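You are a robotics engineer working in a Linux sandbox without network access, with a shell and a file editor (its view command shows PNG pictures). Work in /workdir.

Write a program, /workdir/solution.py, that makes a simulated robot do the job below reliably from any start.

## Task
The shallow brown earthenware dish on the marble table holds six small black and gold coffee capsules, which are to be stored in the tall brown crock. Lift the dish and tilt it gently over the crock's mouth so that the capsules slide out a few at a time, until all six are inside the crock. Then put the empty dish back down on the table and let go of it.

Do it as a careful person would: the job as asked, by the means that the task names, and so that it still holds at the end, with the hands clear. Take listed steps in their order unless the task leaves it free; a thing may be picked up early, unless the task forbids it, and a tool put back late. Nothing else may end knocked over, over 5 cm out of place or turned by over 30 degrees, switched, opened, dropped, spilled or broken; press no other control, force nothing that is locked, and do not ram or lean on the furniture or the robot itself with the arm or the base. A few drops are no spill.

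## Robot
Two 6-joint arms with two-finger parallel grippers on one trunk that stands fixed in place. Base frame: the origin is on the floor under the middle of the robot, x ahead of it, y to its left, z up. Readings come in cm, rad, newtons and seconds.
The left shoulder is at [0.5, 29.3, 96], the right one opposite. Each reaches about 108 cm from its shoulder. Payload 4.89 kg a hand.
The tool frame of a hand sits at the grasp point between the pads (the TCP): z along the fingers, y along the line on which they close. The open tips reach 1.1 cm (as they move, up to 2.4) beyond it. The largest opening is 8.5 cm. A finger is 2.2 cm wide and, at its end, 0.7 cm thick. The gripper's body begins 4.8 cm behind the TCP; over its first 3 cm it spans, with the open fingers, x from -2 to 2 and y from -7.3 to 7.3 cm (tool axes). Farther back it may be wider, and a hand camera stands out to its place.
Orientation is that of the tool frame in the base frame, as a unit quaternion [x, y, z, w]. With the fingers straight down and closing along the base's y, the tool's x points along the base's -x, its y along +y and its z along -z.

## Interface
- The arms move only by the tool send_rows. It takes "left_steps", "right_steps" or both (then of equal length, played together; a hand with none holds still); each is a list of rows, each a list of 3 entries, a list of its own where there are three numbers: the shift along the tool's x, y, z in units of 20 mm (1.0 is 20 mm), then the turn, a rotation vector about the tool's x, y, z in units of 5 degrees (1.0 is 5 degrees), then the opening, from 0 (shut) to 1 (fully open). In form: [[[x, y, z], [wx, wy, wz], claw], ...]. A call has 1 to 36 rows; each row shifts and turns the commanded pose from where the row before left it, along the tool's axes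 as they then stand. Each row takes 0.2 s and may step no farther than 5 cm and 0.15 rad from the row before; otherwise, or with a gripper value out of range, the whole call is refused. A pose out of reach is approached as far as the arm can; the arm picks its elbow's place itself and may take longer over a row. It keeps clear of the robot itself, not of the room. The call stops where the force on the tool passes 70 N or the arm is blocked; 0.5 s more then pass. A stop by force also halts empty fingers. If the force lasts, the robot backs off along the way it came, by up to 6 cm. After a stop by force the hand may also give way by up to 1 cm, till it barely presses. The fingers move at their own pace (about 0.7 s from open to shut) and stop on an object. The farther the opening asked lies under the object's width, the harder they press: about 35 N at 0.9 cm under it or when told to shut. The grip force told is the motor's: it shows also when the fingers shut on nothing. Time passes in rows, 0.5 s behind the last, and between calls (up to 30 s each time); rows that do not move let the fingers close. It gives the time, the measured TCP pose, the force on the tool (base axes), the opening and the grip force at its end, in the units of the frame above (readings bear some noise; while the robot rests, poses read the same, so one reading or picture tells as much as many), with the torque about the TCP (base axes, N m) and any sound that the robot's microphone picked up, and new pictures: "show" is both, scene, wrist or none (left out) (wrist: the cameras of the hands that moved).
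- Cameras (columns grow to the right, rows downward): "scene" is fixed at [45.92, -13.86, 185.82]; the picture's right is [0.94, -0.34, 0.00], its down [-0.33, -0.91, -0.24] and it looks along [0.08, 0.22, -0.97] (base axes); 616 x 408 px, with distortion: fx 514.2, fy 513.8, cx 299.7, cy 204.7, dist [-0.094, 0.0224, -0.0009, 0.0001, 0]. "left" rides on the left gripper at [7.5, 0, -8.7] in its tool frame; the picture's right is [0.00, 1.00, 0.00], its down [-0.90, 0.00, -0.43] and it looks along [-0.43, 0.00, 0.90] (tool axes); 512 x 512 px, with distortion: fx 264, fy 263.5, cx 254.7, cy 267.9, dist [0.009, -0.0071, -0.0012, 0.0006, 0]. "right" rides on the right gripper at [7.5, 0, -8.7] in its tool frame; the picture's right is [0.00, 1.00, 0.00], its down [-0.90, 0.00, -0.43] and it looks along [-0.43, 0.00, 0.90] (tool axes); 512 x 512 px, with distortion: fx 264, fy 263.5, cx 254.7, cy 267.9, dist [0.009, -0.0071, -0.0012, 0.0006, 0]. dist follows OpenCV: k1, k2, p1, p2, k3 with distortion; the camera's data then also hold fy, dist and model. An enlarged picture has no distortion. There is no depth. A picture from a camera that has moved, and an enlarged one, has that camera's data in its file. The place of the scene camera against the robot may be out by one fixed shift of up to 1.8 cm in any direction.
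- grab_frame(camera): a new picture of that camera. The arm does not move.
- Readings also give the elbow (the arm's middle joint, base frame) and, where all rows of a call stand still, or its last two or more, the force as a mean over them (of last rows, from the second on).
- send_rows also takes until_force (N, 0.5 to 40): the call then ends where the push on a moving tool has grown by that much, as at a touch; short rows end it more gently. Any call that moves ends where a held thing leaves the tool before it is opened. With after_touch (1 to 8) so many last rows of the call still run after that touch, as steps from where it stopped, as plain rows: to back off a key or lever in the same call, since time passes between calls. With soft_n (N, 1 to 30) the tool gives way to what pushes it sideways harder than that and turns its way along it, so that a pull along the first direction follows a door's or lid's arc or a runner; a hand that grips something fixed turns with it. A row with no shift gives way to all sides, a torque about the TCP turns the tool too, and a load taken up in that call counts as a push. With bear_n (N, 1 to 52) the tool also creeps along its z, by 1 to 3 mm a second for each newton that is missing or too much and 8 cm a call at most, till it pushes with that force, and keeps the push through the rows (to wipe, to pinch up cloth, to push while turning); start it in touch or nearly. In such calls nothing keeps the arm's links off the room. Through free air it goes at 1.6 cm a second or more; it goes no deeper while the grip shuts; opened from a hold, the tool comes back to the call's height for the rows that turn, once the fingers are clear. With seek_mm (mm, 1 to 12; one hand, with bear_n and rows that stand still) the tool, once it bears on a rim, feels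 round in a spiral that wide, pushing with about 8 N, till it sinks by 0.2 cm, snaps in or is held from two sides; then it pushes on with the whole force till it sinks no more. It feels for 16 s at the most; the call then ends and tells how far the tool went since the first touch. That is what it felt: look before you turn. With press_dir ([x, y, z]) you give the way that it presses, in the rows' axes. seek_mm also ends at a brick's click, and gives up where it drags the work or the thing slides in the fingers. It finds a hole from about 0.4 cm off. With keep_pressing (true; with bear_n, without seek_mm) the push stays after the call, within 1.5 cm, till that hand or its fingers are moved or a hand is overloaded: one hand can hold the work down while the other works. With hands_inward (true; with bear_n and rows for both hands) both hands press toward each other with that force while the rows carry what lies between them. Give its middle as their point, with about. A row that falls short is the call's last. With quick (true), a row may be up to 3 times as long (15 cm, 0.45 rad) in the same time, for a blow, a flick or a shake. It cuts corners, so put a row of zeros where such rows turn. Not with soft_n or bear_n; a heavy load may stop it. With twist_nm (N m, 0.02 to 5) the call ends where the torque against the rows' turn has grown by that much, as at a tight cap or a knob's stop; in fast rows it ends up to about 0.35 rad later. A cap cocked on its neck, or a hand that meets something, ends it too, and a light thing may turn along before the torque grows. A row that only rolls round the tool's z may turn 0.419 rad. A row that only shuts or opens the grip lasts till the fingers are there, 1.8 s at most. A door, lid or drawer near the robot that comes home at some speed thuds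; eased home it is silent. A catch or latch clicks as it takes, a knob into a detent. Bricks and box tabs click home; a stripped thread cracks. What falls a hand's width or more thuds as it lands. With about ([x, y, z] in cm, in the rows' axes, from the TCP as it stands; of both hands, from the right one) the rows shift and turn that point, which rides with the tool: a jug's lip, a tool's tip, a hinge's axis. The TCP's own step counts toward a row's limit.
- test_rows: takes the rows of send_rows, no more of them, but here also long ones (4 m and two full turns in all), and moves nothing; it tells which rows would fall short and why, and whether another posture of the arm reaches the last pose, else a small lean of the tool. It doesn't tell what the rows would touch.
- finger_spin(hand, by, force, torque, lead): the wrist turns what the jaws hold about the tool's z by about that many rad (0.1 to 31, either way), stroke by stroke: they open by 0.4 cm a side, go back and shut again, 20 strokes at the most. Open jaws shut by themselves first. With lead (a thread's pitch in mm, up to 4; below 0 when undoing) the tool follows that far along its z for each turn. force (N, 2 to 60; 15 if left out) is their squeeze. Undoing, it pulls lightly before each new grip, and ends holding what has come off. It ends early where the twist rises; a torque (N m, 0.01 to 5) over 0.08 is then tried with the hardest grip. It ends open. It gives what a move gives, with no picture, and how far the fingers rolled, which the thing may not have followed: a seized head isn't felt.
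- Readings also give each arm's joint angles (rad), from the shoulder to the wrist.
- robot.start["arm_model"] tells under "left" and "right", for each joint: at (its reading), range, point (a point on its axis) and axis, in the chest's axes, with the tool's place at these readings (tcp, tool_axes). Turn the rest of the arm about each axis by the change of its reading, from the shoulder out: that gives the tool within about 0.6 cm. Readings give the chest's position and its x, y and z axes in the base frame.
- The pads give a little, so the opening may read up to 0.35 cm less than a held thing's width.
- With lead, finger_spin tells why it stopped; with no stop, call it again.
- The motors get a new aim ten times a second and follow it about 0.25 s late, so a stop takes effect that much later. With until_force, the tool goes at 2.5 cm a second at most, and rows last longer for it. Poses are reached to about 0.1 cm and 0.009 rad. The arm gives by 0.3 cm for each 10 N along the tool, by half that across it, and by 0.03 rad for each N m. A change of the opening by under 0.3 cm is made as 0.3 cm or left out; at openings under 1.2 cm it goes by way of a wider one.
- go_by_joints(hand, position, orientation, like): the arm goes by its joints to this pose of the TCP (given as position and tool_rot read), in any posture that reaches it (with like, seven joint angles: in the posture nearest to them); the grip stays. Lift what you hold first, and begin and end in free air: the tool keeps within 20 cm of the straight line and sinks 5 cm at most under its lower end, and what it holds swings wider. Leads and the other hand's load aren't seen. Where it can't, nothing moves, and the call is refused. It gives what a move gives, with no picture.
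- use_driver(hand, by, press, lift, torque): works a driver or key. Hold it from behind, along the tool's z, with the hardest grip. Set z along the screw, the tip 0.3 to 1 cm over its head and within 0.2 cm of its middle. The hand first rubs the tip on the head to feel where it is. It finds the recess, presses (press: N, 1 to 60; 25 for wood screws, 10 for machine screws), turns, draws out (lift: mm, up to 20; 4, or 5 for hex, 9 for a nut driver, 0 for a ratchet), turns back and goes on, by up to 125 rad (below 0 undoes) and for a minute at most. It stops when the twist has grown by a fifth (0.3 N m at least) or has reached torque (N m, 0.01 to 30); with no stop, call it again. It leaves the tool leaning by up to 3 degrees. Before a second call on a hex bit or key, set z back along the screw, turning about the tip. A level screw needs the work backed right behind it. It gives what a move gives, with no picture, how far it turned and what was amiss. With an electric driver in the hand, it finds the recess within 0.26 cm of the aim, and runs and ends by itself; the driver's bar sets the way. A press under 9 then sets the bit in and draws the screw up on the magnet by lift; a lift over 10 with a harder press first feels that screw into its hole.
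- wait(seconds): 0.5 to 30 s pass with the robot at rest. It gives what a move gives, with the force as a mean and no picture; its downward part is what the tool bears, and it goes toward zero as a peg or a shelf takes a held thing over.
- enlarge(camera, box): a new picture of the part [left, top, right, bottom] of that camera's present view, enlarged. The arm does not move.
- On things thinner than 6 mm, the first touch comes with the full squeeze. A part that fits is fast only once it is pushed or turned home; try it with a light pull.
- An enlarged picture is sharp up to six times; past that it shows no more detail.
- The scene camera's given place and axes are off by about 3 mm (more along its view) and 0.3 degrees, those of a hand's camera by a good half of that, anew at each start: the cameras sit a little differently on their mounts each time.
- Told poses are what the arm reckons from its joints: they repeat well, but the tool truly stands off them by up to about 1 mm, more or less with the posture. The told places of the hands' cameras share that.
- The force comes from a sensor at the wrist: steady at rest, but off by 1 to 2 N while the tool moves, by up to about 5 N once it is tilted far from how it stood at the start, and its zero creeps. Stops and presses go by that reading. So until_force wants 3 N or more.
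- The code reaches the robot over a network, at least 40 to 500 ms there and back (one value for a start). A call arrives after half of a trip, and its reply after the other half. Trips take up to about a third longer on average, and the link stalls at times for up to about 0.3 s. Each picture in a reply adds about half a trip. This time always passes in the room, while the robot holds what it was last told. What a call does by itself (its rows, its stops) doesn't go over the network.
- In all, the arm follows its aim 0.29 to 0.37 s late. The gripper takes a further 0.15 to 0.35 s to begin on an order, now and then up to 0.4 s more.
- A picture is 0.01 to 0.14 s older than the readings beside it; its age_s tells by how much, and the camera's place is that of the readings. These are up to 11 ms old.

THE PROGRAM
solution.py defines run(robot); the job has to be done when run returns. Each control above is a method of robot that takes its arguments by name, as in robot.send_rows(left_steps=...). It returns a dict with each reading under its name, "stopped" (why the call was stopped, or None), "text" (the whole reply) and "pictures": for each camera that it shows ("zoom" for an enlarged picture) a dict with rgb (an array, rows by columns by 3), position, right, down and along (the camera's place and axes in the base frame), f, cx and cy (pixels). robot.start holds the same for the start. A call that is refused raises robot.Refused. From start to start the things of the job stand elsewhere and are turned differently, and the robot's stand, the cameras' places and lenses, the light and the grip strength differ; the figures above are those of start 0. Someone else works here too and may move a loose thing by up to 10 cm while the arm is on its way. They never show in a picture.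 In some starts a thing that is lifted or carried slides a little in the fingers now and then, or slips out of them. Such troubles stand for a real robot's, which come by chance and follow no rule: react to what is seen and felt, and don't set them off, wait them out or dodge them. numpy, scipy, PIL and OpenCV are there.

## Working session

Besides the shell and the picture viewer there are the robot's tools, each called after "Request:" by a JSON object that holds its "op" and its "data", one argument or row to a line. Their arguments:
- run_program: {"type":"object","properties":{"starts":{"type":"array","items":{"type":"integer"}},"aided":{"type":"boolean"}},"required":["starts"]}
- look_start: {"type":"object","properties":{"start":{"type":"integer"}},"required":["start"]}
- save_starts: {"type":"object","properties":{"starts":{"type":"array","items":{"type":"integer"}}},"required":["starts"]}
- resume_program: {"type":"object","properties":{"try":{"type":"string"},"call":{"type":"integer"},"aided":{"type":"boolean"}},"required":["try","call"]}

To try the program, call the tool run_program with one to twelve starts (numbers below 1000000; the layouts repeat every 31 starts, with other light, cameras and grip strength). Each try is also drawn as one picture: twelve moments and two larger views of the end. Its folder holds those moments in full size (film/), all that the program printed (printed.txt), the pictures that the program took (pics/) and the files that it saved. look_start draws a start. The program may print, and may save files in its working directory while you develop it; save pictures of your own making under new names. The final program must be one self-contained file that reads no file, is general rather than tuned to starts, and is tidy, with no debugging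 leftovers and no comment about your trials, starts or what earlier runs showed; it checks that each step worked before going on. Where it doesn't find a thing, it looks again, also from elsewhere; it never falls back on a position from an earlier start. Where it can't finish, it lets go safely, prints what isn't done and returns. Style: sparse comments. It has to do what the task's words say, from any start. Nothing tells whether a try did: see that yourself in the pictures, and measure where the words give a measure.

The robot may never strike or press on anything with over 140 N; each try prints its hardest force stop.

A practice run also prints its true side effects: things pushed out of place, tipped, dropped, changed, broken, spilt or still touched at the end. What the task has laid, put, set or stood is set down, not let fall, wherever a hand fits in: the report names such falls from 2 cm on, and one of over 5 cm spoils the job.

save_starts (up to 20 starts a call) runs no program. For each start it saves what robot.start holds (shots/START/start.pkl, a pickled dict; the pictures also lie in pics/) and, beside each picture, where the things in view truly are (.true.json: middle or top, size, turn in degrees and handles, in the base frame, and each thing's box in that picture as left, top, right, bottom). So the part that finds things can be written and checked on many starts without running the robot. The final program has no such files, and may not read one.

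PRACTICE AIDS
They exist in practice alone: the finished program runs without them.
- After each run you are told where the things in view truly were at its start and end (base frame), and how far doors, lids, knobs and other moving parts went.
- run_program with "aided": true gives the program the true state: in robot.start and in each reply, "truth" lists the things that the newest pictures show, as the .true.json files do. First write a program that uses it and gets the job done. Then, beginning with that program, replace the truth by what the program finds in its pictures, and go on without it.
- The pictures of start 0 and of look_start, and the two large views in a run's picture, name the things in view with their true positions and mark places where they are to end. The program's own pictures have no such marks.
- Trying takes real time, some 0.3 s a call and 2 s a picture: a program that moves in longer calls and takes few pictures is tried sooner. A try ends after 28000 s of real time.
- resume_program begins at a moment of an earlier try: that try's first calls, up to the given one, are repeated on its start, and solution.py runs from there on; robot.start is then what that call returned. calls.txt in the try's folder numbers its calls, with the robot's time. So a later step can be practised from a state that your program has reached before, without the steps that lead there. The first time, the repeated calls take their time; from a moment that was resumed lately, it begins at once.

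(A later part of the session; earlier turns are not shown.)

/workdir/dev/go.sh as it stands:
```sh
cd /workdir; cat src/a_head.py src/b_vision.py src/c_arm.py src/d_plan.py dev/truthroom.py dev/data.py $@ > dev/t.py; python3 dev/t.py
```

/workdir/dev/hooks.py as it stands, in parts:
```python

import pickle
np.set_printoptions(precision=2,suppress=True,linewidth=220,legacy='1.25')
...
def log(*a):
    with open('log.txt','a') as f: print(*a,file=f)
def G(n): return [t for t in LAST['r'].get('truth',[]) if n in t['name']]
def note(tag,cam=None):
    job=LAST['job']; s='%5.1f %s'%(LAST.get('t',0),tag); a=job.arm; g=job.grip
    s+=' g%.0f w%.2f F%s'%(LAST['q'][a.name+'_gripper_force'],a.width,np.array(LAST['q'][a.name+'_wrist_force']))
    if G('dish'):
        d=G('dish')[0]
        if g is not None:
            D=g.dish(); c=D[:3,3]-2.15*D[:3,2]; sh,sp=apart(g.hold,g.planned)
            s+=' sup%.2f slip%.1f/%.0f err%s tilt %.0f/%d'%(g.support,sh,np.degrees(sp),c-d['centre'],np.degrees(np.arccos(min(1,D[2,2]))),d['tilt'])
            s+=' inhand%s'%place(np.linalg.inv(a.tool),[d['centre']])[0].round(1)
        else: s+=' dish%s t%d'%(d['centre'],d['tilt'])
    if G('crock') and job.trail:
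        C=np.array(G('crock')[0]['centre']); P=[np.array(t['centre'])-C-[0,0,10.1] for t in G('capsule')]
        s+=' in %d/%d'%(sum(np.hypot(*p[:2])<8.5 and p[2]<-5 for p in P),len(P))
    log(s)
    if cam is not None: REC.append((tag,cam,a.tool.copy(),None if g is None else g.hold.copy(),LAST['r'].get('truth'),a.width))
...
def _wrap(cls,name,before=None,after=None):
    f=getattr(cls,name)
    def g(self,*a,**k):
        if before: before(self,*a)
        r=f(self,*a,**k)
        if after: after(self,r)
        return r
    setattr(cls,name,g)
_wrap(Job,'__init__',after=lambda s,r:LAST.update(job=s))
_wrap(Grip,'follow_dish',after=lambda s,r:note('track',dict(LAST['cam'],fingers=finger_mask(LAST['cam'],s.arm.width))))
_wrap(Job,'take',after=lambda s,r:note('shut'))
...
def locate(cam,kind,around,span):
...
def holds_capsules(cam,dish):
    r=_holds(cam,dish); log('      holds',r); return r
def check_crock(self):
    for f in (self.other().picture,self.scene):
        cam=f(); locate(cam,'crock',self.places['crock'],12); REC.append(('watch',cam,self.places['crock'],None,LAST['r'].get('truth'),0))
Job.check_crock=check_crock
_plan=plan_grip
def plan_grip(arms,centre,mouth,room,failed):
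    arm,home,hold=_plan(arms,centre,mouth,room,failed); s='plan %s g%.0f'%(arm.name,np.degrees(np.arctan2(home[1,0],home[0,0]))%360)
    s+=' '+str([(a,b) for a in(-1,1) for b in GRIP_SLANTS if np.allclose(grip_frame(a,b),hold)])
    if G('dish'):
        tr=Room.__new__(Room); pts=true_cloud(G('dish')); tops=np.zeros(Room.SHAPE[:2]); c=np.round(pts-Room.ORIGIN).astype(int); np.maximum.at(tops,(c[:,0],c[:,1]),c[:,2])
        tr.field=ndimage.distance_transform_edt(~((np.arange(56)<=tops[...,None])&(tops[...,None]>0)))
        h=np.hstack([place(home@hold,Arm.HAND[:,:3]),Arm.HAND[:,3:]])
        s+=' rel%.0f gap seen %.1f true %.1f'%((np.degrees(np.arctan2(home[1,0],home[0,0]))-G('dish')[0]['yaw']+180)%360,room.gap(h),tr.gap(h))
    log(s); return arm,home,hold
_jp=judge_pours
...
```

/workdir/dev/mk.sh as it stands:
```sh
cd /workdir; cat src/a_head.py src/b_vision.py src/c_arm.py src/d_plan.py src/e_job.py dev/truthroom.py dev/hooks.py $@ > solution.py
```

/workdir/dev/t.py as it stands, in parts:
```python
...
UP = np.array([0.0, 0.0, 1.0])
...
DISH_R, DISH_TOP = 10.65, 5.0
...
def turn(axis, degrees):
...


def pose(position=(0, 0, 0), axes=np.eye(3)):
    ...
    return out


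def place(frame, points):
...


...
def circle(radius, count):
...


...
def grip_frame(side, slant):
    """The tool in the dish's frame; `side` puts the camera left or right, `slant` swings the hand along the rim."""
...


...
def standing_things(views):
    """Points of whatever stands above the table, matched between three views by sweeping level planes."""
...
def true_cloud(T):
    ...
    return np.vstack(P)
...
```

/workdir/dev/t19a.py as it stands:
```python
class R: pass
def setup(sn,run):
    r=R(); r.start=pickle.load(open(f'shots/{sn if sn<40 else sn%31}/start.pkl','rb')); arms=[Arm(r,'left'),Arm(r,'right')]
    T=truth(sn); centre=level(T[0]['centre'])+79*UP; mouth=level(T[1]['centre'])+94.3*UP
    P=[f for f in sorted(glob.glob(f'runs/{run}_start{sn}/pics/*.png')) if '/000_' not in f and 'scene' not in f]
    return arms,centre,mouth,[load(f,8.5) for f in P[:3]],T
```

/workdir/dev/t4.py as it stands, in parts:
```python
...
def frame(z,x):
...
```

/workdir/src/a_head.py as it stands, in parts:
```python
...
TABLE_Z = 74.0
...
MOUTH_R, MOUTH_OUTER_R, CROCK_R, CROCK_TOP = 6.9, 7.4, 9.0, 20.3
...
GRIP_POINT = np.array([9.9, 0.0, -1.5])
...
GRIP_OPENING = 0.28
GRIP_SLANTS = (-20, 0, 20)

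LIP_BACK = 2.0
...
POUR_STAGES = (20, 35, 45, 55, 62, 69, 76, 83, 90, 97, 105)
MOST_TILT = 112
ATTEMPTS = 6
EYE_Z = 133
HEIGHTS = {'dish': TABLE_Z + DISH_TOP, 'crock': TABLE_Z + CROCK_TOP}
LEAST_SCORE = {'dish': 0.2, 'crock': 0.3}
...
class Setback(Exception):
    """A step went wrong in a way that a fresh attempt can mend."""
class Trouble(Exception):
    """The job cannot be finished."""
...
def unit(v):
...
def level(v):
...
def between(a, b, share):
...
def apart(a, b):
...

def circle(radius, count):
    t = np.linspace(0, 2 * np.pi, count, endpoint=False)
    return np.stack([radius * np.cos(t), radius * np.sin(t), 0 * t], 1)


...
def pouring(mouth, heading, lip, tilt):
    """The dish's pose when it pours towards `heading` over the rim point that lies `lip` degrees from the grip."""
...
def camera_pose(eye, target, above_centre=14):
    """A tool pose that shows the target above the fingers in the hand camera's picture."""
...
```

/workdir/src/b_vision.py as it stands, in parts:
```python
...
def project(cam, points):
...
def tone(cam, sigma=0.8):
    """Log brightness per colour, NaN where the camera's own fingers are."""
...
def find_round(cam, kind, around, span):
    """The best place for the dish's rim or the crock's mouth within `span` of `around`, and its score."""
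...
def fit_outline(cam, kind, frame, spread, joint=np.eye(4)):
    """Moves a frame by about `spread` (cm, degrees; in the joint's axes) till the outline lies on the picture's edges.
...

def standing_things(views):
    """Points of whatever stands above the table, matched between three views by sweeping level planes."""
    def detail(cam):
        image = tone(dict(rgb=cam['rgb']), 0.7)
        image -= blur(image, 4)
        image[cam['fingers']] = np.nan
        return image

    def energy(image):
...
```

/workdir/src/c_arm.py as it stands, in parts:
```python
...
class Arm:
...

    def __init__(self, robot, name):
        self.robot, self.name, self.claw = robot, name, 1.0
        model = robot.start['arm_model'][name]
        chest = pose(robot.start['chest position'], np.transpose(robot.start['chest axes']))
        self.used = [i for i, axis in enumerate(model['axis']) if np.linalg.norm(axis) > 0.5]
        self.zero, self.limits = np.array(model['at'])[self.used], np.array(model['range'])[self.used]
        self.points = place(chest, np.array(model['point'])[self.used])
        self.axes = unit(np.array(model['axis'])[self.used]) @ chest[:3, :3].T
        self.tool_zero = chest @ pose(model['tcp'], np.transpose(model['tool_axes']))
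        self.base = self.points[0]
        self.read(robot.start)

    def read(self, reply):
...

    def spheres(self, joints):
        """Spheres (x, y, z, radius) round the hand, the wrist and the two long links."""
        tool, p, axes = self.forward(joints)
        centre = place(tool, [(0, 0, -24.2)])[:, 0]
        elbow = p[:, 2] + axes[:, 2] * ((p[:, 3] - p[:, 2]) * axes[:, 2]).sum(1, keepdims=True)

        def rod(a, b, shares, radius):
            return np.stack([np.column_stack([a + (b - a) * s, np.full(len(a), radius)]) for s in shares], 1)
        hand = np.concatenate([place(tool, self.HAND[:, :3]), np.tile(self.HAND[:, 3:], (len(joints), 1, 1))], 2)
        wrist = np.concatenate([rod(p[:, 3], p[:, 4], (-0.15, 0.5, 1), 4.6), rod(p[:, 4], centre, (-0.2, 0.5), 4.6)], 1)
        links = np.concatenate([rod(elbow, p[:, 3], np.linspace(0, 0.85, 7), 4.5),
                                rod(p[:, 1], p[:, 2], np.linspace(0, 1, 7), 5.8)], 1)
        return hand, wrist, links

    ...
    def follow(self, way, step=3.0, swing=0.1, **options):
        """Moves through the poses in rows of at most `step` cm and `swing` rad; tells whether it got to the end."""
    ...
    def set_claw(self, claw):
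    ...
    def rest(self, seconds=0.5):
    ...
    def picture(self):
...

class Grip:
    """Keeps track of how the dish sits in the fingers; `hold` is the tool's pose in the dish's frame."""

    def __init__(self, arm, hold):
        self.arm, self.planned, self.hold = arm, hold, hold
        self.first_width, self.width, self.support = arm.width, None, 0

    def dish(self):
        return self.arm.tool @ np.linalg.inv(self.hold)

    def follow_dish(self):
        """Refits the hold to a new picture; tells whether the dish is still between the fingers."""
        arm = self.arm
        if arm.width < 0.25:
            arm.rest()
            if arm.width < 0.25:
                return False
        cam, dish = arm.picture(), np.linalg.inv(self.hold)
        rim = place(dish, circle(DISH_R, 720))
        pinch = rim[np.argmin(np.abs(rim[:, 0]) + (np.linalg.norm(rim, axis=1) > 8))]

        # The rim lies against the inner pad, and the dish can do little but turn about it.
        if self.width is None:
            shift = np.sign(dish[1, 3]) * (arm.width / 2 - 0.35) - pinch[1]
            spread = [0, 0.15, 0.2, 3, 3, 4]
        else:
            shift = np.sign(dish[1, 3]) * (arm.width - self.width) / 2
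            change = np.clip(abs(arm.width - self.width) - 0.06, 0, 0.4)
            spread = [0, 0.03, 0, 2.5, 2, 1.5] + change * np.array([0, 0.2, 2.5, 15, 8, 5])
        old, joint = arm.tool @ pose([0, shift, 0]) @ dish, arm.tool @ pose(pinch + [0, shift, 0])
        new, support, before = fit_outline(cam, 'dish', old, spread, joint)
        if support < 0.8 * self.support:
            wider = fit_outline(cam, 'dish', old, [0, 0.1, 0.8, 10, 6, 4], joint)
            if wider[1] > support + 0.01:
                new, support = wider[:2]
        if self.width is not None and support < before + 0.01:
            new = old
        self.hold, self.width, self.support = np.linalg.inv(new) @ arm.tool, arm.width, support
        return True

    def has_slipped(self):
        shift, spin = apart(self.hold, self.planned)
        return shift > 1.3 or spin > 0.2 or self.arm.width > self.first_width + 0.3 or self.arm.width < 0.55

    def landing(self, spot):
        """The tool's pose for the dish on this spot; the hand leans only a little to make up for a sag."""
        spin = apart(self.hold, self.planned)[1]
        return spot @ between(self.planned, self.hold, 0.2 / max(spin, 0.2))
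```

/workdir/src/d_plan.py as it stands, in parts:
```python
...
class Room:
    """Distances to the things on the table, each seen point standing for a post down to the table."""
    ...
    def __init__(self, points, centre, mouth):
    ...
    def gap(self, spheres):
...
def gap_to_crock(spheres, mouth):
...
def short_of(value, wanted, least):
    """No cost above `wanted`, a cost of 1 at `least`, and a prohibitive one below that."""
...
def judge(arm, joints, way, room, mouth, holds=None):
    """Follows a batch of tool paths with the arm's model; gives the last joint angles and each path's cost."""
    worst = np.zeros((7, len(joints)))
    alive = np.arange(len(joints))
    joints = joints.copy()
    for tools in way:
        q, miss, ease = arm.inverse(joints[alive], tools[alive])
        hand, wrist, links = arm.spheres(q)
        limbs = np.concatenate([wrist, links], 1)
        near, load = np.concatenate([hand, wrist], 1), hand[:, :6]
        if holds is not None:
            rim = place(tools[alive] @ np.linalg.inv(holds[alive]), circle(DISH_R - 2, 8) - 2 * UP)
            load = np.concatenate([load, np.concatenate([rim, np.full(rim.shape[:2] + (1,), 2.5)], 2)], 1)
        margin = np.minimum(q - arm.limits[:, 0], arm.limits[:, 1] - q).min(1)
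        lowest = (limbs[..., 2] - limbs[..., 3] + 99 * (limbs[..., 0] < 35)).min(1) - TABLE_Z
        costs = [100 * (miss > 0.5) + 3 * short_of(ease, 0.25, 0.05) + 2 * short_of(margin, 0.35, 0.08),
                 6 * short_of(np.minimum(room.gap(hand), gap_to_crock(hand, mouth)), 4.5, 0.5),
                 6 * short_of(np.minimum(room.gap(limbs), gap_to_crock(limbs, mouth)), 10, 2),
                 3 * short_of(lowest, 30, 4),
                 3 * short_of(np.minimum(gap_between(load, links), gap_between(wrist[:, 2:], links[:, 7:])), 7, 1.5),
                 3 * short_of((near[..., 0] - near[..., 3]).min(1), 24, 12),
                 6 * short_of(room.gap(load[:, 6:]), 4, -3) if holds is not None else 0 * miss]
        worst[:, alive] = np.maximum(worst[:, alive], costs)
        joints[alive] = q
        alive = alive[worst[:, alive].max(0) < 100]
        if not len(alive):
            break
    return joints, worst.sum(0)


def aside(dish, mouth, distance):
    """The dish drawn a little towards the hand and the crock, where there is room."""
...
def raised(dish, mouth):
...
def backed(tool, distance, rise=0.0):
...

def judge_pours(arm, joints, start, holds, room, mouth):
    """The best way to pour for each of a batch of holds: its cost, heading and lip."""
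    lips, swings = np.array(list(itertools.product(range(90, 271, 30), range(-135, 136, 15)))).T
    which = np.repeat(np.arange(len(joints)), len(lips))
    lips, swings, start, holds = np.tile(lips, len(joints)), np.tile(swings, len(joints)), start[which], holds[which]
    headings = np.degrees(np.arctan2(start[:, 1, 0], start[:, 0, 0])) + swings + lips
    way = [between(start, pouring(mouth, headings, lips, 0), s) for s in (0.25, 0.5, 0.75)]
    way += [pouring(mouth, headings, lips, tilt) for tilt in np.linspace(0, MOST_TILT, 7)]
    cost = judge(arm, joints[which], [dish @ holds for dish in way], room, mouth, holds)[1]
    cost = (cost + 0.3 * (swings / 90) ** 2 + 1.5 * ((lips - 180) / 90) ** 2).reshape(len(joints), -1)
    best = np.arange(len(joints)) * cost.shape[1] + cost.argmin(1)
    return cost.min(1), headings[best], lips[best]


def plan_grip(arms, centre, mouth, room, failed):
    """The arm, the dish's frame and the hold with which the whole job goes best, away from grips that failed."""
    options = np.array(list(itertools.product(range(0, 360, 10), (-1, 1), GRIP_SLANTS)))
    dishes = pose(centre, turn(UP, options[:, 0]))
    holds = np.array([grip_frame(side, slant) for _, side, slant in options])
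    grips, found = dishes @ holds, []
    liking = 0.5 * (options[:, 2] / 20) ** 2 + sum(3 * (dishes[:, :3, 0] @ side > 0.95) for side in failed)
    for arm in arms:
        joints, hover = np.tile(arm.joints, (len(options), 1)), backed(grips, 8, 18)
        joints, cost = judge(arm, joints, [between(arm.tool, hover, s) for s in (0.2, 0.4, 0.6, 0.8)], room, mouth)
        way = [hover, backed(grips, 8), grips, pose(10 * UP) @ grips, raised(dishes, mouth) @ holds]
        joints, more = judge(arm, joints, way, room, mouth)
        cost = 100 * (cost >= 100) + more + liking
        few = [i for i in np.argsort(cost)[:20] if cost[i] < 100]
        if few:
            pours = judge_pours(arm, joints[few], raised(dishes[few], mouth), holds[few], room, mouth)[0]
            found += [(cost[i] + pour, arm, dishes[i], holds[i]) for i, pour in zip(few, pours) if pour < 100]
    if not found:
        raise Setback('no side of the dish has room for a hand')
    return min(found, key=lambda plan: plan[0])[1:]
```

View /workdir/dev/a.png

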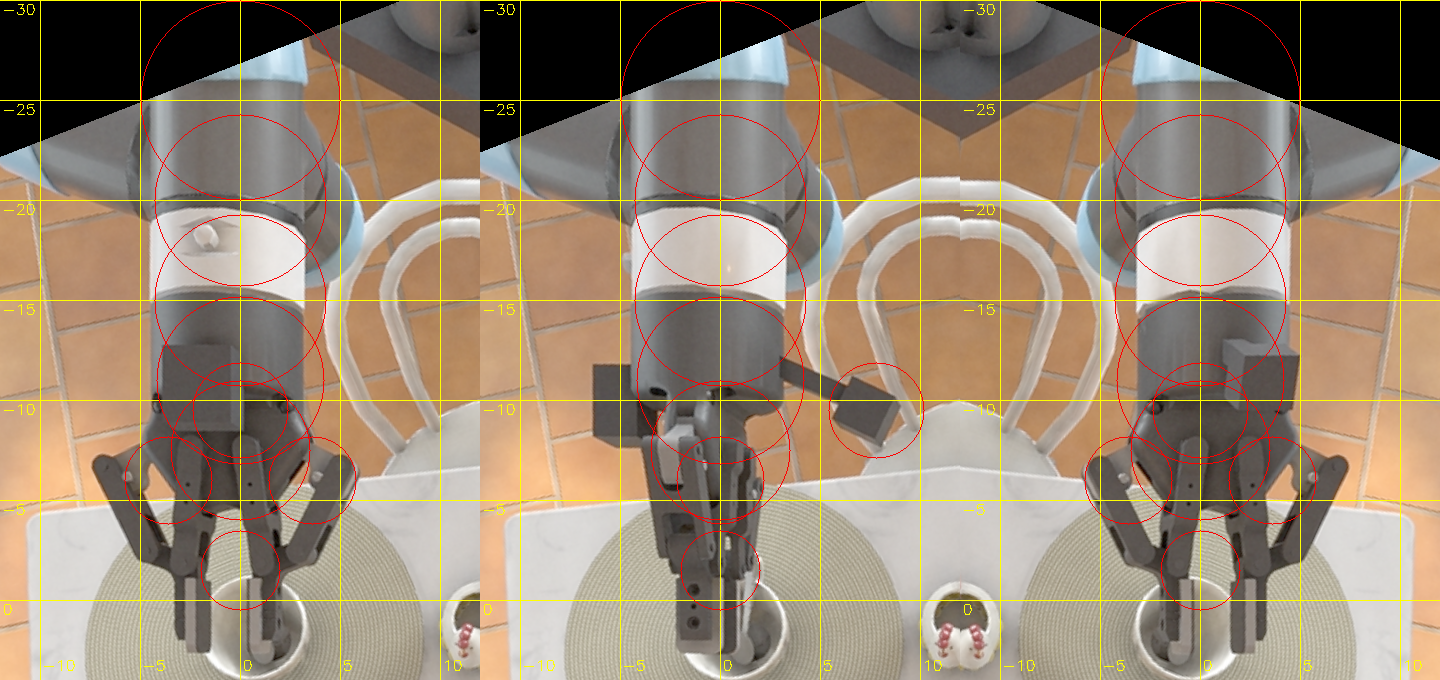

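```bash
cd /workdir && python3 - <<'EOF'
s=open('src/c_arm.py').read()
a=s.index('    HAND = '); b=s.index('    def __init__(self, robot, name)')
s=s[:a]+'''    HAND = np.array([(0, 0, -1, 1.8), (0, 3, -3, 1.7), (0, -3, -3, 1.7), (0, 5, -6.2, 1.8), (0, -5, -6.2, 1.8),
                     (0, 1.6, -7.3, 2.3), (0, -1.6, -7.3, 2.3), (7.9, 0, -9.7, 2), (-4, 0, -10, 2.7),
                     (0, 0, -12, 4), (0, 0, -16, 4.2), (0, 0, -20, 4.3), (0, 0, -25, 5)])

'''+s[b:]
open('src/c_arm.py','w').write(s)
s=open('src/d_plan.py').read()
a=s.index("        near, load = np.concatenate"); b=s.index("        margin = ")
s=s[:a]+'''        near, load, rim_cost = np.concatenate([hand, wrist], 1), hand[:, :10], 0 * miss
        if holds is not None:
            rim = place(tools[alive] @ np.linalg.inv(holds[alive]), circle(DISH_R - 2, 8) - 2 * UP)
            rim = np.concatenate([rim, np.full(rim.shape[:2] + (1,), 2.5)], 2)
            load, rim_cost = np.concatenate([load, rim], 1), 6 * short_of(room.gap(rim), 4, -3)
'''+s[b:]
s=s.replace("6 * short_of(room.gap(load[:, 6:]), 4, -3) if holds is not None else 0 * miss]","rim_cost]")
open('src/d_plan.py','w').write(s)
EOF
cat > dev/t21.py <<'EOF'
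arms,centre,mouth,views,T=setup(13,'015')
pts=standing_things(views); room=Room(pts,centre,mouth); arm=arms[1]
tr=Room.__new__(Room); P=true_cloud(T); tops=np.zeros(Room.SHAPE[:2]); c=np.round(P-Room.ORIGIN).astype(int); np.maximum.at(tops,(c[:,0],c[:,1]),c[:,2])
tr.field=ndimage.distance_transform_edt(~((np.arange(56)<=tops[...,None])&(tops[...,None]>0)))
SL=(-40,-30,-20,-10,0,10,20,30,40)
for side in(-1,1):
  print('side',side,SL)
  for g in list(range(190,261,10))+list(range(290,341,10)):
    row=[]
    for sl in SL:
        grip=pose(centre,turn(UP,g))@grip_frame(side,sl); hs=np.hstack([place(grip,Arm.HAND[:,:3]),Arm.HAND[:,3:]])
        row.append('%4.1f/%4.1f'%(min(room.gap(hs),gap_to_crock(hs,mouth)),tr.gap(hs)))
    print(g,'  '.join(row))
EOF
bash dev/go.sh dev/t19a.py dev/t21.py; bash dev/go.sh dev/t19.py
```

```text
side -1 (-40, -30, -20, -10, 0, 10, 20, 30, 40)
190 -4.3/-4.3  -4.2/-4.3  -4.2/-4.0  -3.0/-2.0  -2.0/-2.0  -2.0/-2.0  -2.0/-1.9  -1.6/-2.7  -2.7/-2.7
200 -4.2/-4.2  -4.2/-3.5  -2.5/-2.0  -2.0/-2.0  -2.0/-2.0  -1.9/-0.9  -0.7/-1.7  -1.4/-2.0  -1.5/-2.1
210 -3.3/-3.4  -2.0/-2.0  -2.0/-2.0  -2.0/-1.6  -0.9/-1.8  -1.2/-2.2  -1.6/-2.3  -2.1/-2.2  -2.3/-1.8
220 -2.0/-2.0  -2.0/-1.7  -1.3/-1.8  -1.4/-2.2  -1.2/-2.3  -1.9/-2.3  -2.1/-1.8  -1.2/-1.8  -0.9/-1.3
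230 -1.8/-1.8  -1.8/-2.0  -1.5/-2.2  -1.9/-2.3  -1.8/-1.8  -0.9/-1.4  -0.4/-0.5   0.3/-0.1  -0.7/-1.5
240 -1.8/-2.1  -2.2/-2.1  -2.0/-1.5  -0.8/-0.7   0.3/ 0.3   0.7/ 0.2  -0.6/-1.4  -1.0/-2.7  -2.6/-2.8
250 -1.7/-2.1  -0.7/-1.1   0.5/-2.0   1.1/-0.9  -0.1/-0.9  -1.2/-2.6  -1.2/-2.7  -2.7/-4.0  -3.2/-4.0
260 -1.0/-2.0  -0.4/-2.0  -0.6/-2.0  -0.6/-1.9  -0.8/-2.7  -1.5/-2.7  -2.7/-3.4  -3.0/-4.0  -3.8/-4.0
290 -1.8/-2.7  -2.6/-3.6  -2.9/-3.4  -3.4/-2.9  -3.0/-2.6  -3.0/-1.4  -4.3/-0.9  -4.3/-0.5  -5.0/-0.2
300 -2.9/-4.0  -3.0/-4.0  -3.4/-3.4  -3.3/-2.3  -2.3/-2.0  -4.3/-1.7  -4.3/-0.9  -4.3/-0.0  -5.0/ 1.7
310 -3.7/-4.0  -3.8/-3.7  -3.5/-2.0  -1.9/-2.0  -4.3/-2.0  -4.3/-1.5  -4.3/ 0.3  -4.3/ 2.4  -4.3/ 4.5
320 -4.0/-2.7  -2.8/-2.0  -2.6/-2.0  -4.3/-2.0  -4.3/-0.9  -4.3/ 1.0  -4.3/ 3.1  -3.7/ 5.3  -2.0/ 7.4
330 -1.9/-2.0  -3.6/-2.0  -4.3/-1.2  -4.3/ 0.2  -4.3/ 2.0  -4.3/ 4.0  -2.7/ 6.0  -2.0/ 8.2  -2.0/ 9.6
340 -4.3/-0.7  -4.3/ 0.2  -4.3/ 1.6  -4.3/ 3.3  -4.3/ 5.0  -2.0/ 7.0  -2.0/ 9.0  -2.0/11.0  -0.8/11.4
side 1 (-40, -30, -20, -10, 0, 10, 20, 30, 40)
190 -0.4/-2.1  -0.1/-1.5  -0.9/-2.0  -2.3/-0.9  -2.7/-2.7  -3.0/-2.7  -4.2/-4.0  -4.2/-4.3  -4.3/-4.3
200 -1.5/-2.1  -0.8/-2.0   0.1/-1.1  -0.0/-0.8  -1.7/ 0.1  -2.7/-1.6  -2.7/-2.7  -4.2/-3.5  -4.2/-4.2
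210 -2.3/-1.8  -2.1/-2.2  -1.6/-2.3  -1.2/-2.2  -0.6/-1.8  -0.7/-0.8  -2.0/-0.4  -2.7/-1.9  -3.3/-3.4
220 -1.1/-1.3  -1.2/-1.8  -2.1/-1.8  -1.9/-2.3  -1.2/-2.3  -1.4/-2.2  -1.3/-1.8  -1.0/-1.6  -2.3/-0.7
230 -1.7/-2.0  -1.1/-2.0  -1.0/-1.2  -0.9/-1.4  -1.8/-1.8  -1.9/-2.3  -1.5/-2.2  -1.8/-2.0  -1.8/-1.8
240 -2.6/-2.8  -1.7/-2.0  -1.3/-2.0  -1.2/-2.0  -0.6/-0.8  -0.8/-0.8  -2.0/-1.7  -2.2/-2.1  -1.8/-2.1
250 -3.2/-4.0  -2.7/-4.0  -1.4/-1.9  -1.7/-2.0  -1.5/-2.0  -0.5/-1.6  -0.7/-1.7  -1.1/-2.7  -1.7/-2.7
260 -3.8/-4.0  -3.0/-4.0  -2.6/-3.4  -2.0/-2.5  -1.2/-2.0  -1.0/-1.7  -0.7/-1.1  -1.7/-2.6  -2.7/-2.7
290 -5.0/ 1.2  -4.3/-0.5  -4.3/-2.1  -3.0/-2.7  -3.0/-2.7  -3.4/-2.9  -2.9/-3.4  -2.6/-3.6  -1.8/-1.9
300 -5.0/ 3.9  -4.3/ 2.1  -4.3/ 0.3  -4.3/-1.4  -2.7/-2.7  -3.3/-2.7  -3.4/-3.4  -3.0/-4.0  -2.9/-4.0
310 -4.3/ 6.1  -4.3/ 4.9  -4.3/ 3.1  -4.3/ 1.2  -4.3/-0.5  -2.7/-2.1  -3.5/-2.7  -3.8/-3.7  -3.7/-4.0
320 -1.9/ 7.8  -3.7/ 7.6  -4.3/ 5.9  -4.3/ 4.0  -4.3/ 2.2  -4.3/ 0.5  -2.7/-1.0  -2.8/-2.3  -4.0/-2.7
330 -0.5/ 9.6  -1.5/ 9.4  -2.7/ 8.7  -4.3/ 6.8  -4.3/ 5.0  -4.3/ 3.3  -4.3/ 1.7  -3.6/ 0.2  -2.7/-1.0
340  0.9/11.4   0.2/11.3  -1.0/11.1  -1.9/ 9.6  -4.3/ 7.9  -4.3/ 6.1  -4.3/ 4.5  -4.3/ 3.0  -4.3/ 1.7
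left [60 -1 20] grip 8.5 gap 0.7 pour 100.8 270.0 210
left [70 -1  0] grip 8.4 gap 2.0 pour 100.6 280.0 210
left [70  1  0] grip 9.5 gap 1.5 pour 100.6 280.0 210
left [80 -1  0] grip 7.9 gap 0.9 pour 100.7 260.0 210
left [80  1  0] grip 6.8 gap 0.9 pour 100.7 290.0 180
right [250  -1 -20] grip 8.4 gap 0.5 pour 3.7 115.0 210
```

```bash
cd /workdir && python3 - <<'EOF'
s=open('src/d_plan.py').read()
s=s.replace("                 6 * short_of(np.minimum(room.gap(hand), gap_to_crock(hand, mouth)), 4.5, 0.5),\n",
"                 14 * short_of(room.gap(hand), 4.5, -1.5) + 6 * short_of(gap_to_crock(hand, mouth), 4.5, 0.5),\n")
s=s.replace('''def judge_pours(''','''def overhead(a, b):
    """A way from one tool pose to another that passes above everything on the table."""
    way = np.array([between(a, b, share) for share in (0.2, 0.4, 0.6, 0.8, 1)])
    way[:-1, ..., 2, 3] = np.maximum(way[:-1, ..., 2, 3], TRAVEL_Z)
    return list(way)


def judge_pours(''')
a=s.index('def plan_grip')
s=s[:a]+'''def plan_grip(arms, centre, mouth, room, failed_sides):
    """The arm, the dish's frame and the hold with which the whole job goes best."""
    options = np.array(list(itertools.product(range(0, 360, 5), (-1, 1), range(-20, 21, 10))))
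    dishes = pose(centre, turn(UP, options[:, 0]))
    holds = np.array([grip_frame(side, slant) for _, side, slant in options])
    grips, found = dishes @ holds, []
    dislike = 0.5 * (options[:, 2] / 20) ** 2 + sum(3 * (dishes[:, :3, 0] @ side > 0.98) for side in failed_sides)
    free = room.gap(Arm.hand(grips)) > -1.5
    dishes, holds, grips, dislike = dishes[free], holds[free], grips[free], dislike[free]
    for arm in arms if free.any() else []:
        *approach, hover = overhead(arm.tool, backed(grips, 8, 18))
        joints, cost = judge(arm, np.tile(arm.joints, (len(grips), 1)), approach, room, mouth)
        way = [hover, backed(grips, 8), backed(grips, 3), grips, backed(grips, 0, 8), raised(dishes, mouth) @ holds]
        joints, more = judge(arm, joints, way, room, mouth)
        cost = 100 * (cost >= 100) + more + dislike
        few = [i for i in np.argsort(cost)[:72:2] if cost[i] < 100]
        if few:
            pours = judge_pours(arm, joints[few], raised(dishes[few], mouth), holds[few], room, mouth)[0]
            found += [(cost[i] + pour, arm, dishes[i], holds[i]) for i, pour in zip(few, pours) if pour < 100]
    if not found:
        raise Setback('no side of the dish has room for a hand')
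    return min(found, key=lambda plan: plan[0])[1:]
'''
open('src/d_plan.py','w').write(s)

s=open('src/a_head.py').read()
s=s.replace('GRIP_SLANTS = (-20, 0, 20)\n','').replace('EYE_Z = 133','EYE_Z, TRAVEL_Z = 133, 110')
open('src/a_head.py','w').write(s)

s=open('src/c_arm.py').read()
s=s.replace('''    def spheres(self, joints):''','''    @classmethod
    def hand(cls, tools):
        return np.concatenate([place(tools, cls.HAND[:, :3]), np.tile(cls.HAND[:, 3:], (len(tools), 1, 1))], 2)

    def spheres(self, joints):''')
s=s.replace("        hand = np.concatenate([place(tool, self.HAND[:, :3]), np.tile(self.HAND[:, 3:], (len(joints), 1, 1))], 2)\n","")
s=s.replace("return hand, wrist, links","return self.hand(tool), wrist, links")
a=s.index('class Grip:')
s=s[:a]+'''class Grip:
    """Keeps track of how the dish sits in the fingers; `hold` is the tool's pose in the dish's frame."""

    def __init__(self, arm, planned):
        self.arm, self.hold, self.width, self.support = arm, planned, arm.width, 0
        self.refit(self.inner() * (arm.width / 2 - 0.35) - self.pinch()[1], [0, 0.15, 0.2, 3, 3, 4], 0)
        self.first_hold, self.first_width = self.hold, self.width

    def dish(self):
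        return self.arm.tool @ np.linalg.inv(self.hold)

    def inner(self):
        """The sign of the tool's y that points into the dish."""
        return np.sign(np.linalg.inv(self.hold)[1, 3])

    def pinch(self):
        """The rim's point between the fingers, in the tool's frame."""
        rim = place(np.linalg.inv(self.hold), circle(DISH_R, 720))
        return rim[np.argmin(np.abs(rim[:, 0]) + (np.linalg.norm(rim, axis=1) > 8))]

    def refit(self, shift, spread, least_gain):
        """The rim goes along with the inner pad by `shift`; beyond that the dish can do little but turn about it."""
        cam, tool = self.arm.picture(), self.arm.tool @ pose([0, shift, 0])
        old, joint = tool @ np.linalg.inv(self.hold), tool @ pose(self.pinch())
        new, support, before = fit_outline(cam, 'dish', old, spread, joint)
        if support < 0.8 * self.support:
            wider = fit_outline(cam, 'dish', old, [0, 0.1, 0.8, 10, 6, 4], joint)
            if wider[1] > support + 0.01:
                new, support = wider[:2]
        self.hold = np.linalg.inv(new if support >= before + least_gain else old) @ self.arm.tool
        self.width, self.support = self.arm.width, support

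    def update(self):
        """Tells whether the dish is still between the fingers, and if so brings the hold up to date."""
        if self.arm.width < 0.25:
            self.arm.rest()
        if self.arm.width < 0.25:
            return False
        change = self.arm.width - self.width
        doubt = np.clip(abs(change) - 0.06, 0, 0.4) * np.array([0, 0.2, 2.5, 15, 8, 5])
        self.refit(self.inner() * change / 2, doubt + [0, 0.03, 0, 2.5, 2, 1.5], 0.01)
        return True

    def has_slipped(self):
        shift, spin = apart(self.hold, self.first_hold)
        return shift > 0.9 or spin > 0.16 or not 0.55 < self.width < self.first_width + 0.3

    def landing(self, spot):
        """The tool's pose for the dish on this spot; the hand leans only a little to make up for a sag."""
        spin = apart(self.hold, self.first_hold)[1]
        return spot @ between(self.first_hold, self.hold, 0.2 / max(spin, 0.2))
'''
open('src/c_arm.py','w').write(s)

s=open('src/b_vision.py').read()
s=s.replace('''def standing_things(''','''def shows_strays(before, after, centre, mouth):
    """Whether a dark spot has turned up near the crock, outside its mouth and the dish."""
    def disc(middle, radius):
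        edge = project(after, middle + circle(radius, 48)).astype(np.int32)
        return cv2.fillPoly(np.zeros(after['rgb'].shape[:2], np.uint8), [edge], 1) > 0

    darker = (tone(before, 1.5) - tone(after, 1.5))[..., 2]
    spots = (darker - np.median(darker) > 0.5) & disc(level(mouth) + TABLE_Z * UP, 28)
    spots &= ~disc(centre, DISH_R + 3) & ~disc(mouth, MOUTH_R + 2.5)
    return ndimage.binary_erosion(spots, np.ones((5, 5))).any()


def standing_things(''')
open('src/b_vision.py','w').write(s)
EOF
cat > src/e_job.py <<'EOF'


# ---------------------------------------------------------------- the job

class Job:
    def __init__(self, robot):
        self.robot = robot
        self.arms = [Arm(robot, 'left'), Arm(robot, 'right')]
        self.arm = self.grip = self.room = self.home = self.first_scene = None
        self.places, self.failed_sides, self.trail = {}, [], []

    def other(self):
        return self.arms[self.arm is self.arms[0]]

    def park(self, arm):
        """Takes an arm out of the way, with its camera on the table."""
        spot = camera_pose([26, np.sign(arm.base[1]) * 56, 142], [80, 0, 90], 0)
        arm.claw = 1.0
        if apart(arm.tool, spot)[0] > 1:
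            arm.follow(overhead(arm.tool, spot), step=4)

    def use(self, arm):
        self.arm = arm
        self.park(self.other())

    # ------------------------------------------------------------ looking

    def scene(self):
        return self.robot.grab_frame(camera='scene')['pictures']['scene']

    def clear_scene(self):
        for arm in self.arms:
            self.park(arm)
        return self.scene()

    def ahead(self, target):
        return unit(unit(level(target - self.arm.base)) + [1, 0, 0])

    def look(self, target, back):
        """A picture of the target from above and `back` cm short of it, or from as near to there as the arm gets."""
        self.use(min(self.arms, key=lambda arm: np.linalg.norm(arm.base - target) - 20 * (arm is self.arm)))
        spots = [camera_pose(level(target - (back + more) * self.ahead(target)) + EYE_Z * UP, target)
                 for more in range(0, 41, 4)]
        self.arm.claw = 1.0
        self.arm.follow(overhead(self.arm.tool, next(filter(self.arm.reaches, spots), spots[-1])), step=4)
        return self.arm.picture()

    def overviews(self):
        yield self.first_scene
        yield self.clear_scene()
        for y, x in itertools.product((22, -22), (62, 92)):
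            yield self.look(np.array([x, y, TABLE_Z]), 20)

    def guesses(self, kind):
        if kind in self.places:
            yield self.places[kind]
        for cam in self.overviews():
            rough, score = find_round(cam, kind, np.array([70, 0, HEIGHTS[kind]]), 60)
            if score > LEAST_SCORE[kind]:
                yield rough

    def search(self, kind, back):
        """Finds the dish or the crock and gives the close picture that confirms its place."""
        for rough in self.guesses(kind):
            view = self.look(rough, back)
            found = locate(view, kind, rough, 14)
            if found is not None:
                self.places[kind] = found
                return view
        raise Trouble(f'the {kind} was not found')

    def survey(self, view):
        """Adds two views to that of the dish, finds the crock and maps what else stands about."""
        views, centre = [view], self.places['dish']
        for side in (7, -7):
            offset = side * np.cross(UP, self.ahead(centre)) - 10 * self.ahead(centre)
            if not self.arm.follow([camera_pose(view['position'] + offset, centre)], step=4):
                raise Setback('the camera could not be brought over the table')
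            views.append(self.arm.picture())
        self.search('crock', 4)
        self.room = Room(standing_things(views), centre, self.places['crock'])

    def crock_has_moved(self):
        mouth = self.places['crock']
        seen = locate(self.scene(), 'crock', mouth, 12)
        if seen is None:
            seen = locate(self.other().picture(), 'crock', mouth, 12)
            return seen is not None and np.linalg.norm(seen - mouth) > 2.2

        # The scene camera is a little out of true, so it is best compared with itself.
        earlier = locate(self.first_scene, 'crock', mouth, 12)
        if earlier is not None and np.linalg.norm(earlier - mouth) < 3:
            return np.linalg.norm(seen - earlier) > 1.2
        return np.linalg.norm(seen - mouth) > 3.2

    # ------------------------------------------------------------ handling

    def entry(self, tool):
        """The way onto the rim, nearer the dish's middle at first so that the inner finger clears it."""
        inward = pose(-0.45 * self.home[:3, 0])
        return [backed(tool, 8), inward @ backed(tool, 5), inward @ backed(tool, 2.8), tool]

    def take(self):
        centre, mouth = self.places['dish'], self.places['crock']
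        arm, self.home, hold = plan_grip(self.arms, centre, mouth, self.room, self.failed_sides)
        self.use(arm)
        arm.claw = GRIP_OPENING
        if not (arm.follow(overhead(arm.tool, backed(self.home @ hold, 8, 18)))
                and arm.follow([backed(self.home @ hold, 8)], step=0.5, until_force=6)):
            self.failed_sides.append(self.home[:3, 0])
            arm.follow([backed(arm.tool, 0, 18)])
            raise Setback('the hand was stopped on its way to the dish')
        seen = locate(arm.picture(), 'dish', centre, 12)
        if seen is None or np.linalg.norm(seen - centre) > 1.5:
            arm.follow([backed(arm.tool, 0, 18)])
            raise Setback('the dish is no longer where it was seen')
        self.home[:3, 3] = seen
        if arm.follow(self.entry(self.home @ hold), step=0.5, until_force=6):
            arm.set_claw(0.0)
            if 0.55 < arm.width < 1.7:
                self.grip = Grip(arm, hold)
                dish = self.grip.dish()
                self.home = pose(level(dish[:3, 3]) + seen[2] * UP, turn(UP, bearing(dish)))
                return
        self.failed_sides.append(self.home[:3, 0])
        self.let_go()
        raise Setback('the fingers did not get onto the rim')

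    def let_go(self):
        arm, self.grip, self.trail = self.arm, None, []
        if arm.claw == 0:
            arm.set_claw(max(GRIP_OPENING, (arm.width + 1.2) / 8.5))
        arm.follow(self.entry(arm.tool)[-2::-1], step=0.5, until_force=8)
        arm.follow([backed(arm.tool, 0, 18)])

    def watch_dish(self):
        if not self.grip.update():
            self.let_go()
            raise Setback('the dish has slipped out of the fingers')

    def carry(self, way, force):
        """Takes the dish through these poses and notes those it passed; tells whether it got to the end."""
        done = self.arm.follow([dish @ self.grip.hold for dish in way], step=0.5, swing=0.03, until_force=force)
        nearest = np.argmin([np.dot(apart(self.grip.dish(), dish), [1, 20]) for dish in way])
        self.trail += way[:nearest + done]
        self.watch_dish()
        return done

    def lift(self, wary):
        top = raised(self.home, self.places['crock'])
        for share, force in ((0.13, 15), (0.55, 6), (1, 6)):
            done = self.carry([between(self.home, top, share)], force)
            self.trail = []
            if wary and self.grip.has_slipped():
                raise Setback('the dish has slipped in the fingers')
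            if not done:
                raise Setback('the dish caught on something')
        self.trail = [top]

    def pour(self, wary):
        mouth, top = self.places['crock'], self.trail[0]
        cost, heading, lip = np.ravel(
            judge_pours(self.arm, self.arm.joints[None], top[None], self.grip.hold[None], self.room, mouth))
        if cost >= 100:
            self.failed_sides.append(self.home[:3, 0])
            raise Setback('the arm cannot pour with this hold')
        if wary and self.crock_has_moved():
            raise Setback('the crock has been moved')
        if not self.carry([between(top, pouring(mouth, heading, lip, 0), s) for s in np.linspace(0.1, 1, 10)], 6):
            raise Setback('the dish met something on its way to the crock')
        if wary and self.crock_has_moved():
            raise Setback('the crock has been moved')
        if wary and self.grip.has_slipped():
            raise Setback('the dish has slipped in the fingers')

        for goal in POUR_STAGES:
            mouth = self.tilt(mouth, heading, lip, goal)
        for _ in range(2):
            self.arm.rest(1)
            if not holds_capsules(self.arm.picture(), self.grip.dish()):
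                break
            for goal in (85, MOST_TILT):
                mouth = self.tilt(mouth, heading, lip, goal)

    def tilt(self, mouth, heading, lip, goal):
        """Tilts the dish about its lip. After a touch it goes on higher up, as over the mouth that it gives back."""
        for _ in range(3):
            now = np.degrees(np.arccos(min(1, self.grip.dish()[2, 2])))
            tilts = np.linspace(now, goal, int(abs(goal - now)) + 2)[1:]
            if self.carry([pouring(mouth, heading, lip, tilt) for tilt in tilts], 4):
                return mouth
            self.arm.follow([backed(self.arm.tool, 0, 0.8)], step=0.4)
            mouth = mouth + 0.8 * UP
        raise Setback('the dish keeps touching the crock')

    def put_back(self):
        arm = self.arm
        if self.trail:
            way, self.trail = [backed(dish, 0, 2) for dish in self.trail[::-3] + self.trail[:1]], []
            arm.follow([backed(arm.tool, 0, 2)], step=0.5)
            for part in np.array_split(way, -(-len(way) // 16)):
                self.watch_dish()
                arm.follow([dish @ self.grip.hold for dish in part], step=1.2, swing=0.06)
        for distance in (0, 1.2, -1, 2.5):
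            if self.set_down(aside(self.home, self.places['crock'], distance)):
                self.let_go()
                return
            arm.follow([backed(arm.tool, 0, 3)], step=0.5)
        raise Trouble('the dish could not be set down and is still in the hand')

    def set_down(self, spot):
        """Lowers the dish onto the spot and tells whether it stands there."""
        def height():
            return (place(self.grip.dish(), [GRIP_POINT]) - place(spot, [GRIP_POINT]))[0, 2]

        top = raised(spot, self.places['crock'])
        for stop in (between(spot, top, 0.55), between(spot, top, 0.13)):
            if height() > stop[2, 3] - spot[2, 3] + 1:
                self.watch_dish()
                if not self.arm.follow([self.grip.landing(stop)], step=0.5, swing=0.03, until_force=5):
                    break
        self.watch_dish()

        # A dish that sags touches down with its far side first and needs a firmer push to lie flat.
        for force in (4, 8, 12):
            if height() > 8:
                break
            self.arm.follow([backed(self.grip.landing(spot), 0, -1.5)], step=0.25, swing=0.02, until_force=force)
            if height() < 0.7:
                return True
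        return False

    def release_safely(self):
        try:
            if self.grip:
                self.put_back()
        except (Setback, self.robot.Refused) as setback:
            print(f'While putting the dish back: {setback}.')

    def do(self):
        self.first_scene = self.clear_scene()
        for left in range(ATTEMPTS, -1, -1):
            view = self.search('dish', 18)
            if not holds_capsules(view, pose(self.places['dish'])):
                break
            if not left:
                raise Trouble('capsules are still in the dish')
            try:
                self.survey(view)
                self.take()
                self.lift(wary=left > 2)
                self.pour(wary=left > 2)
            except (Setback, self.robot.Refused) as setback:
                print(f'Starting over: {setback}.')
            self.release_safely()
            if self.grip:
                raise Trouble('the dish is still in the hand')
        last_scene = self.clear_scene()
        if self.room is None:
            raise Trouble('no capsules were seen in the dish')
        if shows_strays(self.first_scene, last_scene, self.places['dish'], self.places['crock']):
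            raise Trouble('the dish is empty and put back, but a capsule may have fallen beside the crock')


def run(robot):
    try:
        Job(robot).do()
        print('Done: the capsules are poured into the crock and the empty dish is back on the table.')
    except (Trouble, robot.Refused) as trouble:
        print(f'Not done: {trouble}.')
EOF
python3 - <<'EOF'
s=open('/workdir/src/a_head.py').read()
s=s.replace('''def circle(radius''','''def bearing(frame):
    return np.degrees(np.arctan2(frame[..., 1, 0], frame[..., 0, 0]))


def circle(radius''')
open('/workdir/src/a_head.py','w').write(s)
s=open('/workdir/src/d_plan.py').read()
s=s.replace("np.degrees(np.arctan2(start[:, 1, 0], start[:, 0, 0])) + swings","bearing(start) + swings")
open('/workdir/src/d_plan.py','w').write(s)
s=open('/workdir/dev/hooks.py').read()
s=s.replace("_wrap(Grip,'follow_dish'","_wrap(Grip,'update'").replace('g.planned','g.first_hold').replace('GRIP_SLANTS','range(-20,21,10)')
a=s.index('def check_crock'); b=s.index('_plan=plan_grip'); s=s[:a]+s[b:]
s=s.replace("log(s); return arm,home,hold","log(s,'%.1fs'%(time.process_time()-t0)); return arm,home,hold").replace("    arm,home,hold=_plan(","    t0=time.process_time(); arm,home,hold=_plan(").replace('import pickle','import pickle,time')
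s=s.replace("if G('crock') and job.trail:","if G('crock') and len(job.trail)>1:")
open('/workdir/dev/hooks.py','w').write(s)
EOF
cat > dev/wsum.py <<'EOF'
import sys,re,numpy as np
for d in sys.argv[1:]:
    L=open(d+'/log.txt').read().split('\n'); print('==',d.split('/')[-1],end=' ')
    print(' | '.join(l for l in L if l.startswith(('plan','pour'))))
    tr=[l for l in L if ' track ' in l or ' shut ' in l]
    W=[]
    for l in tr:
        w=re.search(r' w([\d.]+)',l)[1]
        if not W or abs(float(W[-1][0])-float(w))>.05: W.append((w,l.split()[0]))
    E=np.array([[float(x) for x in re.search(r'err\[(.*?)\]',l)[1].split()] for l in tr if 'err' in l] or [[0,0,0]])
    T=[(int(a)-int(b)) for l in tr for a,b in re.findall(r'tilt (\d+)/(\d+)',l)] or [0]
    S=[float(x) for l in tr for x in re.findall(r'sup([\d.]+)',l)] or [0]
    I=[f'{t}:{n}' for l in tr for t,n in re.findall(r'tilt (\d+)/.* in (\d)/',l)]; J=[i for k,i in enumerate(I) if k and i[-1]!=I[k-1][-1]]
    loc=[(l.split()[2][0]+l.split()[3][0]+l.split()[5][1:]+('!' if 'NONE' in l else '')) for l in L if ' locate ' in l]
    print('    g',re.search(r' g(\d+)',tr[0])[1] if tr else '-',' '.join(f'{w}@{float(t):.0f}' for w,t in W),'| err %.1f tilt %d sup %.2f'%(np.linalg.norm(E,axis=1).max(),max(T,key=abs),min(S)),'| in',' '.join(J),'| stops',sum('STOPPED' in l for l in L),'|',' '.join(loc))
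EOF
bash dev/mk.sh && python3 -c "import solution"
```

```text
(no output)
```

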